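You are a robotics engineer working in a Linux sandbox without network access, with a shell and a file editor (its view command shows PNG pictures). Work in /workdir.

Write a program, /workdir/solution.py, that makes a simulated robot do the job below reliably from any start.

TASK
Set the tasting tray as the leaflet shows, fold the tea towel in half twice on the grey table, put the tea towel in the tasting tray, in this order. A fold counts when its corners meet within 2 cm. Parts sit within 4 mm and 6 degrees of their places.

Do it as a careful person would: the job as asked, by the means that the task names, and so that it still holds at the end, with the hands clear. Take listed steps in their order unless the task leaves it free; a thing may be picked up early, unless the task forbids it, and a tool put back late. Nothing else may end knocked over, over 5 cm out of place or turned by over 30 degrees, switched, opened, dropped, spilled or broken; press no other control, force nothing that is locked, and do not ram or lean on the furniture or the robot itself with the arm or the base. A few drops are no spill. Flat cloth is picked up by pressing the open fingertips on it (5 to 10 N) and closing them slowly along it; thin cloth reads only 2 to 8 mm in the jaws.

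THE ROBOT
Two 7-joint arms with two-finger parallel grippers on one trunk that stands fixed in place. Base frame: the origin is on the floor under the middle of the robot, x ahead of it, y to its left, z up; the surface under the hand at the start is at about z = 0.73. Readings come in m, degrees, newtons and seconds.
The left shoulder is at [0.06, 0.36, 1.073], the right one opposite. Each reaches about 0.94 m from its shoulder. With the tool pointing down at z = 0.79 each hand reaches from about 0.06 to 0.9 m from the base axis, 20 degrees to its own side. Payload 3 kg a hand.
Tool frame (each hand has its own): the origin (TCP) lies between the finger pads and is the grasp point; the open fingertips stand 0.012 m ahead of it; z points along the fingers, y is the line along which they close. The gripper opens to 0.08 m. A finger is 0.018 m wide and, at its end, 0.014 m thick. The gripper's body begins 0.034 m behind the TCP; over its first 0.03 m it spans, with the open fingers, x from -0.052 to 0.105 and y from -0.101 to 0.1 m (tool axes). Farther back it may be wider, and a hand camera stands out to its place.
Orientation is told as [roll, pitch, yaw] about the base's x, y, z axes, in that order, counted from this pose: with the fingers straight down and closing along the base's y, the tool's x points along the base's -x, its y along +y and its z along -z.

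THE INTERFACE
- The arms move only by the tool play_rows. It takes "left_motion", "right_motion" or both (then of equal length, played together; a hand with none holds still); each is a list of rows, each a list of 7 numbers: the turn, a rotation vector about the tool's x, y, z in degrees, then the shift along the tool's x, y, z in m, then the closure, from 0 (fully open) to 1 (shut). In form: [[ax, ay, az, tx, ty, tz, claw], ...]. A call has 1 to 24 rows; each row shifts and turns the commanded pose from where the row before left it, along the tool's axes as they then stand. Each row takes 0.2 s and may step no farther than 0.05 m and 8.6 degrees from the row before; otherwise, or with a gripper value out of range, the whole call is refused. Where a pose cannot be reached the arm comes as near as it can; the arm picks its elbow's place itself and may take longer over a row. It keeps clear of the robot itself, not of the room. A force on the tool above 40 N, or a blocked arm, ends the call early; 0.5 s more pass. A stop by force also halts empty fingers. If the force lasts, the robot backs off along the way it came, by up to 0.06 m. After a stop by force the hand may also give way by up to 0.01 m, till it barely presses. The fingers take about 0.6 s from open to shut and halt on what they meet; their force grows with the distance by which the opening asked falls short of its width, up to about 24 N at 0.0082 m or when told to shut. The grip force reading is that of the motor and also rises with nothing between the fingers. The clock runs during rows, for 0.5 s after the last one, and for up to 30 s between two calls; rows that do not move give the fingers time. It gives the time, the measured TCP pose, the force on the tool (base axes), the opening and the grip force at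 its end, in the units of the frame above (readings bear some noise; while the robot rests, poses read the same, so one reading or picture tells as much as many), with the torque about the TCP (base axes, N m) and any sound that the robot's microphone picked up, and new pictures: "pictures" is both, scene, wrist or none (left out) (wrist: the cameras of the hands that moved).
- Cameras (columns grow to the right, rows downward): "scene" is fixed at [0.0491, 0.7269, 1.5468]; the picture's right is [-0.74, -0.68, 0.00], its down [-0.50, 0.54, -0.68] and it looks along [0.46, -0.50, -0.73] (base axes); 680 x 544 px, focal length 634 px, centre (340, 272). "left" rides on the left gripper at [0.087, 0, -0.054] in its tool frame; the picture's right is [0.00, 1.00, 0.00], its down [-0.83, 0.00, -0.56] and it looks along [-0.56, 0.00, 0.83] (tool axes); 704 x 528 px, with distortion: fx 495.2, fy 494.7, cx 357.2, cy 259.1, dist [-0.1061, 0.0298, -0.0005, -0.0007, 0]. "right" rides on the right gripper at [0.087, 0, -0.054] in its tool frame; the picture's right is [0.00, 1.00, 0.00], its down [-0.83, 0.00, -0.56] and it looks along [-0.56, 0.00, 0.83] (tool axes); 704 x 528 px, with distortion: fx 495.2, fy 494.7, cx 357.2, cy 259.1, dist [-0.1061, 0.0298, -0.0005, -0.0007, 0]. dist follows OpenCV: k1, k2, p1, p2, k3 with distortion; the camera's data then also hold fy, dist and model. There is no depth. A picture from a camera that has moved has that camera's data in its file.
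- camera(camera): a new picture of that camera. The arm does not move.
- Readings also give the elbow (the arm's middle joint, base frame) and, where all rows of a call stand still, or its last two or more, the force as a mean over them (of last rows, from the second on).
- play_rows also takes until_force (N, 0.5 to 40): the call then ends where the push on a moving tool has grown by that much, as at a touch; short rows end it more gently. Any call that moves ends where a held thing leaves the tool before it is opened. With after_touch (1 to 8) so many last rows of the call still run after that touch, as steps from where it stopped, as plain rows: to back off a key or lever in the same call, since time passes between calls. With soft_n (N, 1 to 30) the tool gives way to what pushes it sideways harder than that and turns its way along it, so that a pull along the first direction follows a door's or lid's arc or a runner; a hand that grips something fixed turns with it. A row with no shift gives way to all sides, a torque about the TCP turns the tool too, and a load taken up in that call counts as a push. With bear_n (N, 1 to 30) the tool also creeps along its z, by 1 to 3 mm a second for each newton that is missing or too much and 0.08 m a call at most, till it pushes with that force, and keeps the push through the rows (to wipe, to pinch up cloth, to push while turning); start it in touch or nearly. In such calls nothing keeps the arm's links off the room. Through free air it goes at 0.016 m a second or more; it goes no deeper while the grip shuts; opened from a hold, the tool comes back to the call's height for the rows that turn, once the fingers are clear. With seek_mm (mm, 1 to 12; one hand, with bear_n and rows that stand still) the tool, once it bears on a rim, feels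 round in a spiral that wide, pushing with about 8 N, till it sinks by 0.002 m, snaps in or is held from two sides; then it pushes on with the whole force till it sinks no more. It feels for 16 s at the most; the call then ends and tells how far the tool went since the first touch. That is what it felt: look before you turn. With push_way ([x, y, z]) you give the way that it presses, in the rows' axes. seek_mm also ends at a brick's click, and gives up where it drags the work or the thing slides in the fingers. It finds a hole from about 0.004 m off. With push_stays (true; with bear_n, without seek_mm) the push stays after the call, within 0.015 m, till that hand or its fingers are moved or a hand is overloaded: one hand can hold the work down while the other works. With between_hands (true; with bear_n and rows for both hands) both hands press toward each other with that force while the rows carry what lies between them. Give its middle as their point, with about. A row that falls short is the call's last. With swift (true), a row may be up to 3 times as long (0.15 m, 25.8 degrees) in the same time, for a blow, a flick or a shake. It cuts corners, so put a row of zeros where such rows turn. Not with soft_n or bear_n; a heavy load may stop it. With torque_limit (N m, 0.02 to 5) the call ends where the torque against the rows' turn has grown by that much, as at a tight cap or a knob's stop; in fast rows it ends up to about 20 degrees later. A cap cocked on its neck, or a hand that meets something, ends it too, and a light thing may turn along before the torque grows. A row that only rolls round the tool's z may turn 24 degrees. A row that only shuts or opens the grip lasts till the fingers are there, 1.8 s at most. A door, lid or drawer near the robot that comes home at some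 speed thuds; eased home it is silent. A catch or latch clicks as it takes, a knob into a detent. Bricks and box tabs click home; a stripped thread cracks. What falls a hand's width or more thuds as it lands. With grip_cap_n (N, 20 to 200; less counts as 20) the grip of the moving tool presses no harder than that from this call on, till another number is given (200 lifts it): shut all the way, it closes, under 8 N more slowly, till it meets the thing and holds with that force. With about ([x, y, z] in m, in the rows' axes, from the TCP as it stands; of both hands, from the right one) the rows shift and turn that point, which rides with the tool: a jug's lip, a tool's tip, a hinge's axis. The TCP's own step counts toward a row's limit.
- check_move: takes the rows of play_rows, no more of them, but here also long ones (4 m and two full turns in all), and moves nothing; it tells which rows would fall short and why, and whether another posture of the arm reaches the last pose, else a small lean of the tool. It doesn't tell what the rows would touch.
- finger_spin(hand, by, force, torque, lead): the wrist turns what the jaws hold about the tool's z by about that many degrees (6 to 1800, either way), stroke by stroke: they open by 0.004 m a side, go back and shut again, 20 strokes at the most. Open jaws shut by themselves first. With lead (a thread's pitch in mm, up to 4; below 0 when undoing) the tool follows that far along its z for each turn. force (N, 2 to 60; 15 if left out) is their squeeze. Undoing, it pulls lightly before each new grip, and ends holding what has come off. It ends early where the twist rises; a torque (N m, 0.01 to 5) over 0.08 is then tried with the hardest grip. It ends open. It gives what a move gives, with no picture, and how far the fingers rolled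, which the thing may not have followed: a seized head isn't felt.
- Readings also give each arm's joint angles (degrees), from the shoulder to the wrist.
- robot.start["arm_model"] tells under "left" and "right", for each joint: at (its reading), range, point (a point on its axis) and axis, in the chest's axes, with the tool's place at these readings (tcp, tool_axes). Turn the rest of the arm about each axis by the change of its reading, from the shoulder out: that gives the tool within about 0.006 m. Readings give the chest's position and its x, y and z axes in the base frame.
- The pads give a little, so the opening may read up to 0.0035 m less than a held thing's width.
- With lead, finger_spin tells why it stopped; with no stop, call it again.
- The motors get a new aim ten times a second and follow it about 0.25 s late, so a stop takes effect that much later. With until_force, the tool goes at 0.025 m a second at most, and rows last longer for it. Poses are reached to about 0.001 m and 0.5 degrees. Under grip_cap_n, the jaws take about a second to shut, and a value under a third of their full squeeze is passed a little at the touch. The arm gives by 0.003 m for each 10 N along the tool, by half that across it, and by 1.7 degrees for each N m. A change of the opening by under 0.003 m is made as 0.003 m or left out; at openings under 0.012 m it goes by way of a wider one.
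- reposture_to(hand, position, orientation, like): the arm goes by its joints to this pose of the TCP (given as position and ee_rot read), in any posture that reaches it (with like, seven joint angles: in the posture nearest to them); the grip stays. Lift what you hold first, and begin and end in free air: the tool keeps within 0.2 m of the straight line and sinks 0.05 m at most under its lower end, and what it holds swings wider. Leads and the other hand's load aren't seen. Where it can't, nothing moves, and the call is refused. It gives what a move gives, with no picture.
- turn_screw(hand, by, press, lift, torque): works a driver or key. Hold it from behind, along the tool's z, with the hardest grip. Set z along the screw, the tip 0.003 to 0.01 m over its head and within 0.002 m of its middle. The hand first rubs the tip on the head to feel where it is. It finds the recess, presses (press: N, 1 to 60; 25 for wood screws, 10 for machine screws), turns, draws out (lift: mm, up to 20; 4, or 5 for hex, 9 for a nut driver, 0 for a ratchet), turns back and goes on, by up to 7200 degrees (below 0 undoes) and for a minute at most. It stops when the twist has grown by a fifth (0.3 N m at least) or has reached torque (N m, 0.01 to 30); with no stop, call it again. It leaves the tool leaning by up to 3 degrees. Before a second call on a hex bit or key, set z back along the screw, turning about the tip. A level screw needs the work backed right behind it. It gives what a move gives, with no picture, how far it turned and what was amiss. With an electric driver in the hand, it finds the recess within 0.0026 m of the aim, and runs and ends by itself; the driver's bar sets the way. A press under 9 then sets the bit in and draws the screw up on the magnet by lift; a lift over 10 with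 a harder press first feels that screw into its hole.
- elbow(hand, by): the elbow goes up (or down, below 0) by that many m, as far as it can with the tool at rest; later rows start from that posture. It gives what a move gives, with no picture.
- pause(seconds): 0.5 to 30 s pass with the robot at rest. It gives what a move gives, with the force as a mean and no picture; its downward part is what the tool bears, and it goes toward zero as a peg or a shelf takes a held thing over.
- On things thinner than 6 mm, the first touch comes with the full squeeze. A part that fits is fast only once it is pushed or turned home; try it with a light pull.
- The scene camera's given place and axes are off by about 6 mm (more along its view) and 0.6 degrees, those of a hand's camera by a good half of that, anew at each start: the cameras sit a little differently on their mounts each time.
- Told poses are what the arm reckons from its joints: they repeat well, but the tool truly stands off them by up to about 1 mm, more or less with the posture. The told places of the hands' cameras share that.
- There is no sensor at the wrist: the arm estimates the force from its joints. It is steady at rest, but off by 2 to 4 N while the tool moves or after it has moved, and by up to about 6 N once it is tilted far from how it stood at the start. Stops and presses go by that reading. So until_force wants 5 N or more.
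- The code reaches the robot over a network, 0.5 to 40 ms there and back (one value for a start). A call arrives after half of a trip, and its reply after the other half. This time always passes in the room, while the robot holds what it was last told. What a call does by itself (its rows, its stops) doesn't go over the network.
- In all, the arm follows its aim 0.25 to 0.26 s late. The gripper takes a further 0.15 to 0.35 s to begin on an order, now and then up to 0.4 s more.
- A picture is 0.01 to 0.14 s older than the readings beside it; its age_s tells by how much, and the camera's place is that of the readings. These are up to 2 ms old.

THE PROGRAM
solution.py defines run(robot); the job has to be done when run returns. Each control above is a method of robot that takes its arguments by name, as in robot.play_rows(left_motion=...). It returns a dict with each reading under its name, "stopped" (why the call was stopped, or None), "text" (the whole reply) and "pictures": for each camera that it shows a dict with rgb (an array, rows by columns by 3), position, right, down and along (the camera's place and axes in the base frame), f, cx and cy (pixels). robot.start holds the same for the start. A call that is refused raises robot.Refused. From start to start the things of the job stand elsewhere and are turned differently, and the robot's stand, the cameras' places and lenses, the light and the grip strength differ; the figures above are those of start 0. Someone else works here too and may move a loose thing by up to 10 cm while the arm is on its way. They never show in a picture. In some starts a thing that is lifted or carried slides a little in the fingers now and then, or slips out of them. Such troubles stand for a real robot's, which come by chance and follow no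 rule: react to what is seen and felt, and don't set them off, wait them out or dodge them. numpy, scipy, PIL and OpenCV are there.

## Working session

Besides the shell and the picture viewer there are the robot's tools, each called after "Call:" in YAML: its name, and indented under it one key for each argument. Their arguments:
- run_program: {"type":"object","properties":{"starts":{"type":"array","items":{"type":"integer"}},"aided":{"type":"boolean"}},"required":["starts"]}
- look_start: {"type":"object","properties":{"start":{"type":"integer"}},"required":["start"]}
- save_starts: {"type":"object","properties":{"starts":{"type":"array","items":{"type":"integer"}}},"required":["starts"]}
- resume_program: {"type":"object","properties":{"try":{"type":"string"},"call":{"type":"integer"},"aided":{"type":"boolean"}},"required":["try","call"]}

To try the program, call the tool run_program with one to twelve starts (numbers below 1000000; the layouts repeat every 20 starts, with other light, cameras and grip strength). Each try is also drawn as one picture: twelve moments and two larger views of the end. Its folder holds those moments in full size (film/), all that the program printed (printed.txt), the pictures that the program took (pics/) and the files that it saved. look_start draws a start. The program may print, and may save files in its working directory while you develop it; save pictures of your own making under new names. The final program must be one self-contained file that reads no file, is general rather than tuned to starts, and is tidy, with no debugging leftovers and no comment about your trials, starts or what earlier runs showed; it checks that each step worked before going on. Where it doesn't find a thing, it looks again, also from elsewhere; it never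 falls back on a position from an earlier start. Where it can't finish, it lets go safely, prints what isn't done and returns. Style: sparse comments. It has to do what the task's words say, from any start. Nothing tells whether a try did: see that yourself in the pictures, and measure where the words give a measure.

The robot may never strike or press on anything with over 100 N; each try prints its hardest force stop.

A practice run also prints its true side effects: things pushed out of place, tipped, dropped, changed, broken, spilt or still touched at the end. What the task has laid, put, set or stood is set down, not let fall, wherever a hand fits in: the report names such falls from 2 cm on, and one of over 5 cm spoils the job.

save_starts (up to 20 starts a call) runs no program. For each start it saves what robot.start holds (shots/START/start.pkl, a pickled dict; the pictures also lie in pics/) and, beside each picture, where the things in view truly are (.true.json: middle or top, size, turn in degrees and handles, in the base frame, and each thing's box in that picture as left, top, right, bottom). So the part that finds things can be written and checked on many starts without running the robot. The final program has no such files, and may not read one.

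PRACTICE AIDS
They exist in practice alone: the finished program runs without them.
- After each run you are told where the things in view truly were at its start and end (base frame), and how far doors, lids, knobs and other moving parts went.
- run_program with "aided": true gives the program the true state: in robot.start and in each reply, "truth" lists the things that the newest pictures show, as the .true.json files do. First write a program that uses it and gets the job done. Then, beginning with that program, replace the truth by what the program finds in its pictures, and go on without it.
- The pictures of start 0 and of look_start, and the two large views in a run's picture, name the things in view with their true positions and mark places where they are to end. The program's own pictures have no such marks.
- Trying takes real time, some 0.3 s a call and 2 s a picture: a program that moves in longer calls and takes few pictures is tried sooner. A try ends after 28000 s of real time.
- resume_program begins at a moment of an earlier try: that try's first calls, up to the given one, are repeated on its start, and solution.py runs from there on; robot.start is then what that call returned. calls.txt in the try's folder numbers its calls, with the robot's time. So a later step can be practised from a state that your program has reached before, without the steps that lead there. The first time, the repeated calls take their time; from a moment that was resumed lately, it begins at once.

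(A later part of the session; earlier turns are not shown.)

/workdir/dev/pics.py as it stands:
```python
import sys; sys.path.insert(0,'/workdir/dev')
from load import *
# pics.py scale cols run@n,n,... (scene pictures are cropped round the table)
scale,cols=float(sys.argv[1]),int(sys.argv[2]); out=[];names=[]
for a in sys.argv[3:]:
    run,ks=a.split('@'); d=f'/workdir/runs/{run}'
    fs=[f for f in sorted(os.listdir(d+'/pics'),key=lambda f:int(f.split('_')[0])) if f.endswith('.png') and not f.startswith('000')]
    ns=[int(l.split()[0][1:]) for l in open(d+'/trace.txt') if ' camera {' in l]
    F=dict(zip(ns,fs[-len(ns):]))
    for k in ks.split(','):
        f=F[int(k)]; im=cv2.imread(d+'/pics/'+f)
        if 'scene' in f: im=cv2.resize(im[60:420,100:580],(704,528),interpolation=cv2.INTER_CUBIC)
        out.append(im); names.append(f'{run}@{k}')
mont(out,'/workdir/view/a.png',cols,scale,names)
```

Call:
resume_program:
  try: "132_start17"
  call: 406
  aided: true

```text
start 17: the program ran to its end; ended at 625 s after 26 calls; force stops 0; side effects: tea towel is still touched; picture: runs/157_start17/film.png
truly, at the start (base frame, m): tasting cup middle [0.728, -0.27, 0.763], turned 113.0 degrees; infuser basket middle [0.469, -0.266, 0.757], turned -10.0 degrees; cup lid middle [0.725, -0.087, 0.743], turned -25.0 degrees; sand timer middle [0.573, -0.185, 0.772], turned -70.0 degrees; leaf caddy middle [0.747, -0.176, 0.753], turned 86.0 degrees; caddy lid middle [0.641, -0.157, 0.742], turned 106.0 degrees; tea towel middle [0.658, 0.12, 0.751], its own corners [[0.522, 0.078, 0.731], [0.619, 0.044, 0.731], [0.758, 0.236, 0.731], [0.691, 0.115, 0.773]], 19% lying open; grey table top [0.73, -0.135, 0.73], turned -90.0 degrees; tasting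 tray top [0.693, -0.465, 0.736], turned -90.0 degrees; tasting tray middle [0.645, -0.465, 0.744], turned -90.0 degrees
truly, at the end (base frame, m): tasting cup middle [0.508, -0.399, 0.769], turned 113.0 degrees; infuser basket middle [0.508, -0.398, 0.787], turned -10.0 degrees; cup lid middle [0.508, -0.398, 0.821], turned 6.0 degrees; sand timer middle [0.508, -0.472, 0.778], turned -150.0 degrees; leaf caddy middle [0.509, -0.537, 0.759], turned 37.0 degrees; caddy lid middle [0.51, -0.537, 0.787], turned 174.0 degrees; tea towel middle [0.683, -0.213, 0.737], its own corners [[0.574, -0.154, 0.74], [0.576, -0.158, 0.738], [0.571, -0.164, 0.734], [0.573, -0.159, 0.731]], 21% lying open; grey table top [0.73, -0.135, 0.73], turned -90.0 degrees; tasting tray top [0.693, -0.465, 0.736], turned -90.0 degrees; tasting tray middle [0.645, -0.465, 0.744], turned -90.0 degrees; tasting tray leaflet middle [0.897, -0.125, 0.863], turned -91.0 degrees
```

```bash
cd /workdir && cut -c1-170 runs/157*/log.txt; python3 dev/pics.py .75 3 157_start17@$(grep " camera {" runs/157*/trace.txt | cut -d' ' -f1 | tr -d '#' | tail -9 | paste -sd,)
```

```text
   3  604 #4 LOOK 2 area 0.0352 [232. 158. 228. 152.] rag 11 T[[575,-151,8],[578,-154,6],[573,-159,4],[575,-154,1]] o0.26 S9/8
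  11  615 #9    press [(13.8, 10)]
  15  616 #12 0.068 0.0677 [ 0.3 -3.5  9.6] [ 0.6806 -0.2662  0.7438]
  18  617 #14 0.058 0.0572 [-0.4 -3.7  9.2] [ 0.6805 -0.262   0.7439]
  21  618 #16 0.048 0.0457 [ 1.6 -3.1  8.7] [ 0.681  -0.2577  0.7442]
  25  620 #18 0.038 0.0378 [ 1.1 -0.7 10.6] [ 0.6806 -0.2532  0.7443]
  28  621 #20 0.028 0.0263 [ 0.5 -3.  11. ] [ 0.6809 -0.2491  0.7445]
  31  622 #22 0.018 0.018 [ 0.3 -3.3 11.4] [ 0.681  -0.2454  0.7447]
  35  624 #24 0.012 0.0122 [-0.6 -0.5  1.3] [ 0.6813 -0.2416  0.7457]
  38  625 #26 0 0.004 [-0.5 -2.2  1.8] [ 0.6812 -0.2358  0.7453]
```

View /workdir/view/a.png

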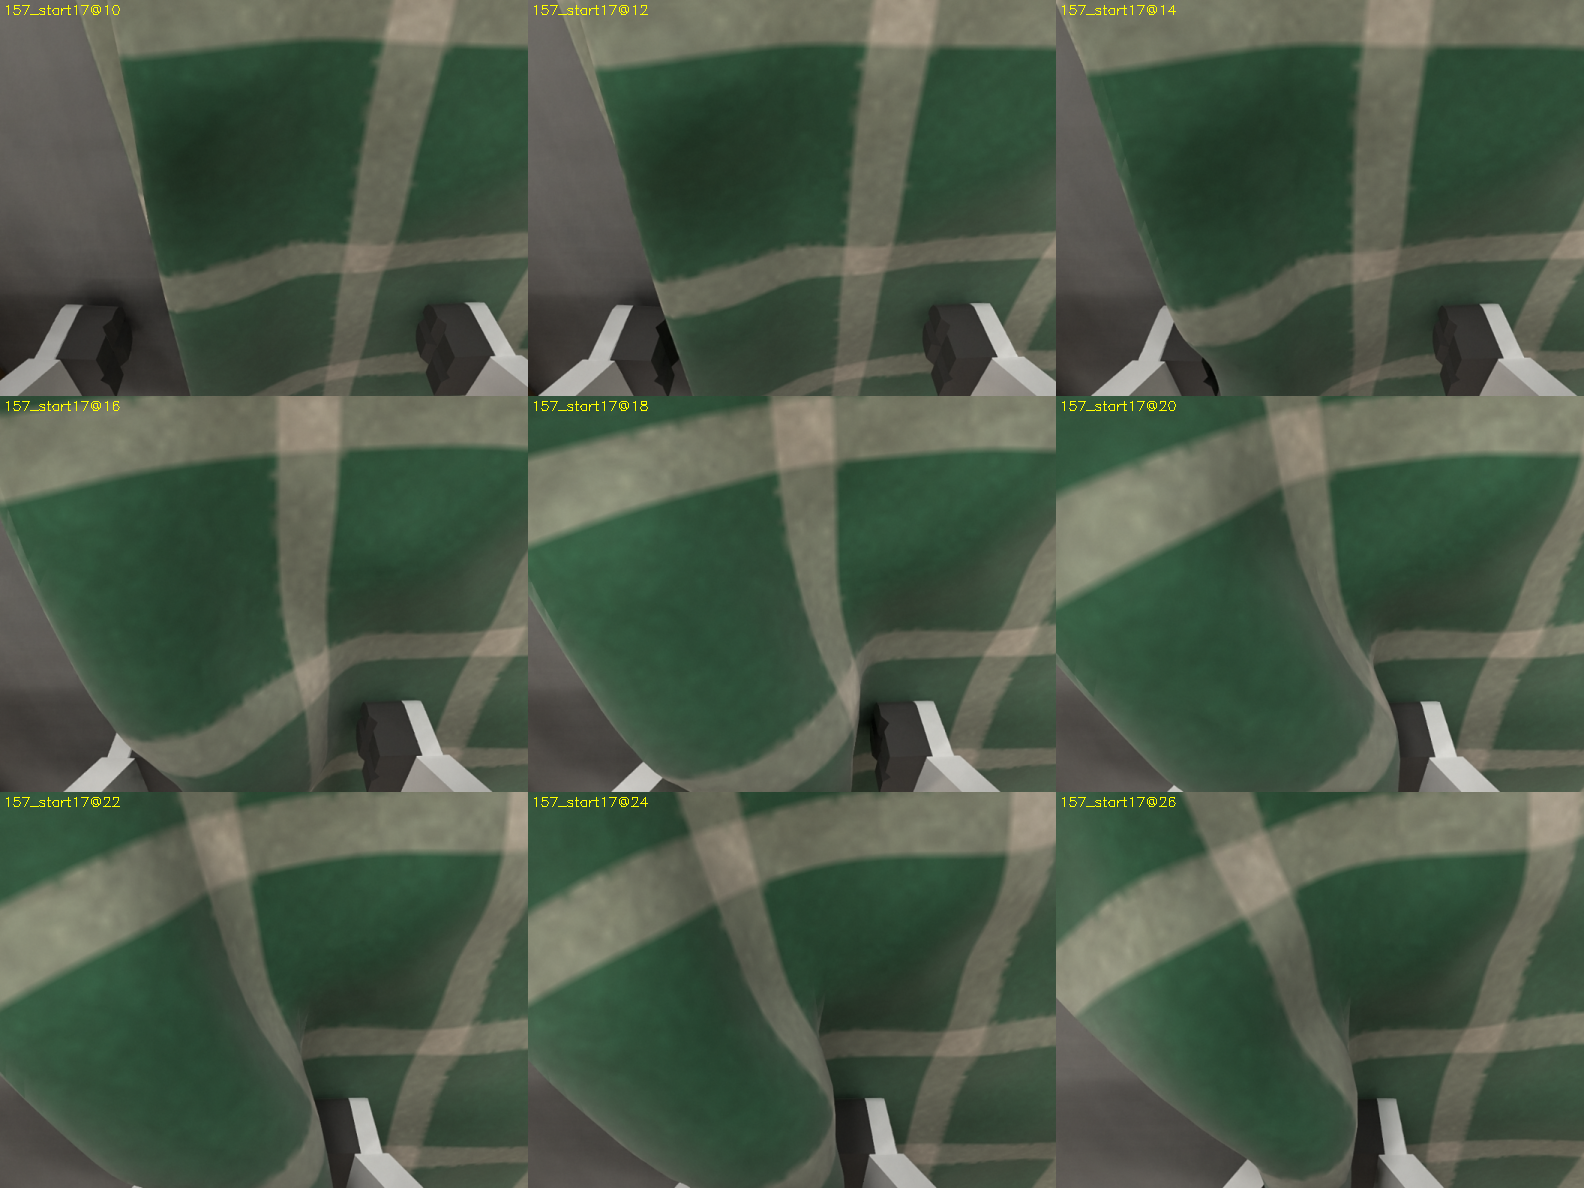

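```bash
cd /workdir && python3 - <<'E'
import json,glob,numpy as np
for r in (135,136,137):
    print(r)
    for l in open(f'runs/{r}_start17/data.txt'):
        d=json.loads(l); T=np.array(d['T'])*1e3-[0,0,730]
        print(d['tag'],(np.array(d['right'][:3])*1e3-[0,0,730]).round(),T.round().astype(int).tolist(), (np.linalg.norm(np.roll(d['corners'],-1,0)-d['corners'],axis=1)*1e3).round() if 'corners' in d else '')
E
python3 dev/pics.py .55 4 137_start17@13,16,18,20,22,24,26,31 135_start17@13,16,18,20,22,24,26,31 136_start17@18,22,26,33
```

```text
135
look [ 421. -420.  371.] [[575, -151, 8], [578, -154, 6], [573, -159, 4], [575, -154, 1]] [230. 158. 228. 150.]
held [ 680. -231.   29.] [[575, -146, 11], [577, -150, 8], [572, -156, 4], [573, -151, 1]] 
way [ 685. -274.   60.] [[582, -203, 10], [584, -207, 8], [579, -214, 3], [581, -209, 1]] 
way [ 686. -296.   80.] [[582, -247, 6], [585, -251, 4], [580, -258, 3], [581, -254, 1]] 
way [ 685. -356.   84.] [[583, -301, 4], [584, -306, 4], [579, -312, 2], [581, -308, 1]] 
way [ 686. -405.   65.] [[589, -317, 11], [589, -323, 7], [583, -328, 5], [586, -324, 1]] 
way [ 684. -466.   39.] [[586, -372, 16], [587, -377, 14], [582, -378, 10], [588, -366, 13]] 
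way [ 686. -499.   27.] [[590, -400, 14], [590, -404, 13], [586, -405, 10], [592, -393, 7]] 
look [ 690. -464.  247.] [[589, -402, 14], [590, -405, 13], [586, -405, 10], [591, -393, 7]] [224. 158. 202. 157.]
136
look [ 421. -420.  371.] [[575, -151, 8], [578, -154, 6], [573, -159, 4], [575, -154, 1]] [230. 158. 228. 150.]
held [ 680. -231.   29.] [[577, -141, 9], [578, -145, 8], [572, -150, 4], [574, -145, 1]] 
way [ 685. -275.   71.] [[586, -204, 6], [588, -207, 5], [582, -211, 4], [583, -204, 1]] 
way [ 686. -325.  110.] [[600, -288, 2], [598, -306, 3], [595, -313, 3], [593, -305, 1]] 
way [ 685. -386.  110.] [[607, -331, 6], [606, -334, 8], [602, -333, 5], [602, -326, 1]] 
way [ 685. -434.   91.] [[609, -337, 33], [607, -343, 33], [605, -339, 28], [604, -332, 18]] 
way [ 685. -471.   50.] [[603, -370, 24], [603, -376, 21], [601, -374, 21], [600, -366, 26]] 
way [ 684. -490.   26.] [[608, -377, 14], [606, -382, 14], [604, -378, 10], [602, -367, 7]] 
look [ 639. -460.  455.] [[605, -380, 14], [603, -384, 13], [602, -380, 10], [601, -367, 7]] [200. 156. 205. 154.]
137
look [ 421. -420.  371.] [[575, -151, 8], [578, -154, 6], [573, -159, 4], [575, -154, 1]] [231. 158. 227. 152.]
held [ 679. -232.   29.] [[573, -148, 11], [575, -152, 8], [570, -158, 4], [572, -153, 1]] 
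way [ 685. -276.   60.] [[582, -206, 9], [585, -210, 8], [580, -216, 3], [581, -212, 1]] 
way [ 686. -325.   66.] [[583, -254, 6], [585, -258, 5], [580, -265, 3], [582, -260, 1]] 
way [ 685. -385.   59.] [[586, -301, 5], [587, -305, 4], [583, -309, 2], [584, -304, 1]] 
way [ 686. -445.   55.] [[584, -369, 26], [585, -374, 22], [581, -374, 17], [586, -366, 24]] 
way [ 685. -496.   50.] [[585, -407, 13], [587, -411, 12], [583, -413, 9], [587, -402, 7]] 
way [ 684. -505.   26.] [[586, -408, 14], [587, -412, 12], [583, -413, 9], [587, -403, 7]] 
look [ 690. -465.  247.] [[585, -408, 14], [586, -412, 12], [583, -413, 9], [587, -403, 7]] [230. 159. 183. 161.]
```

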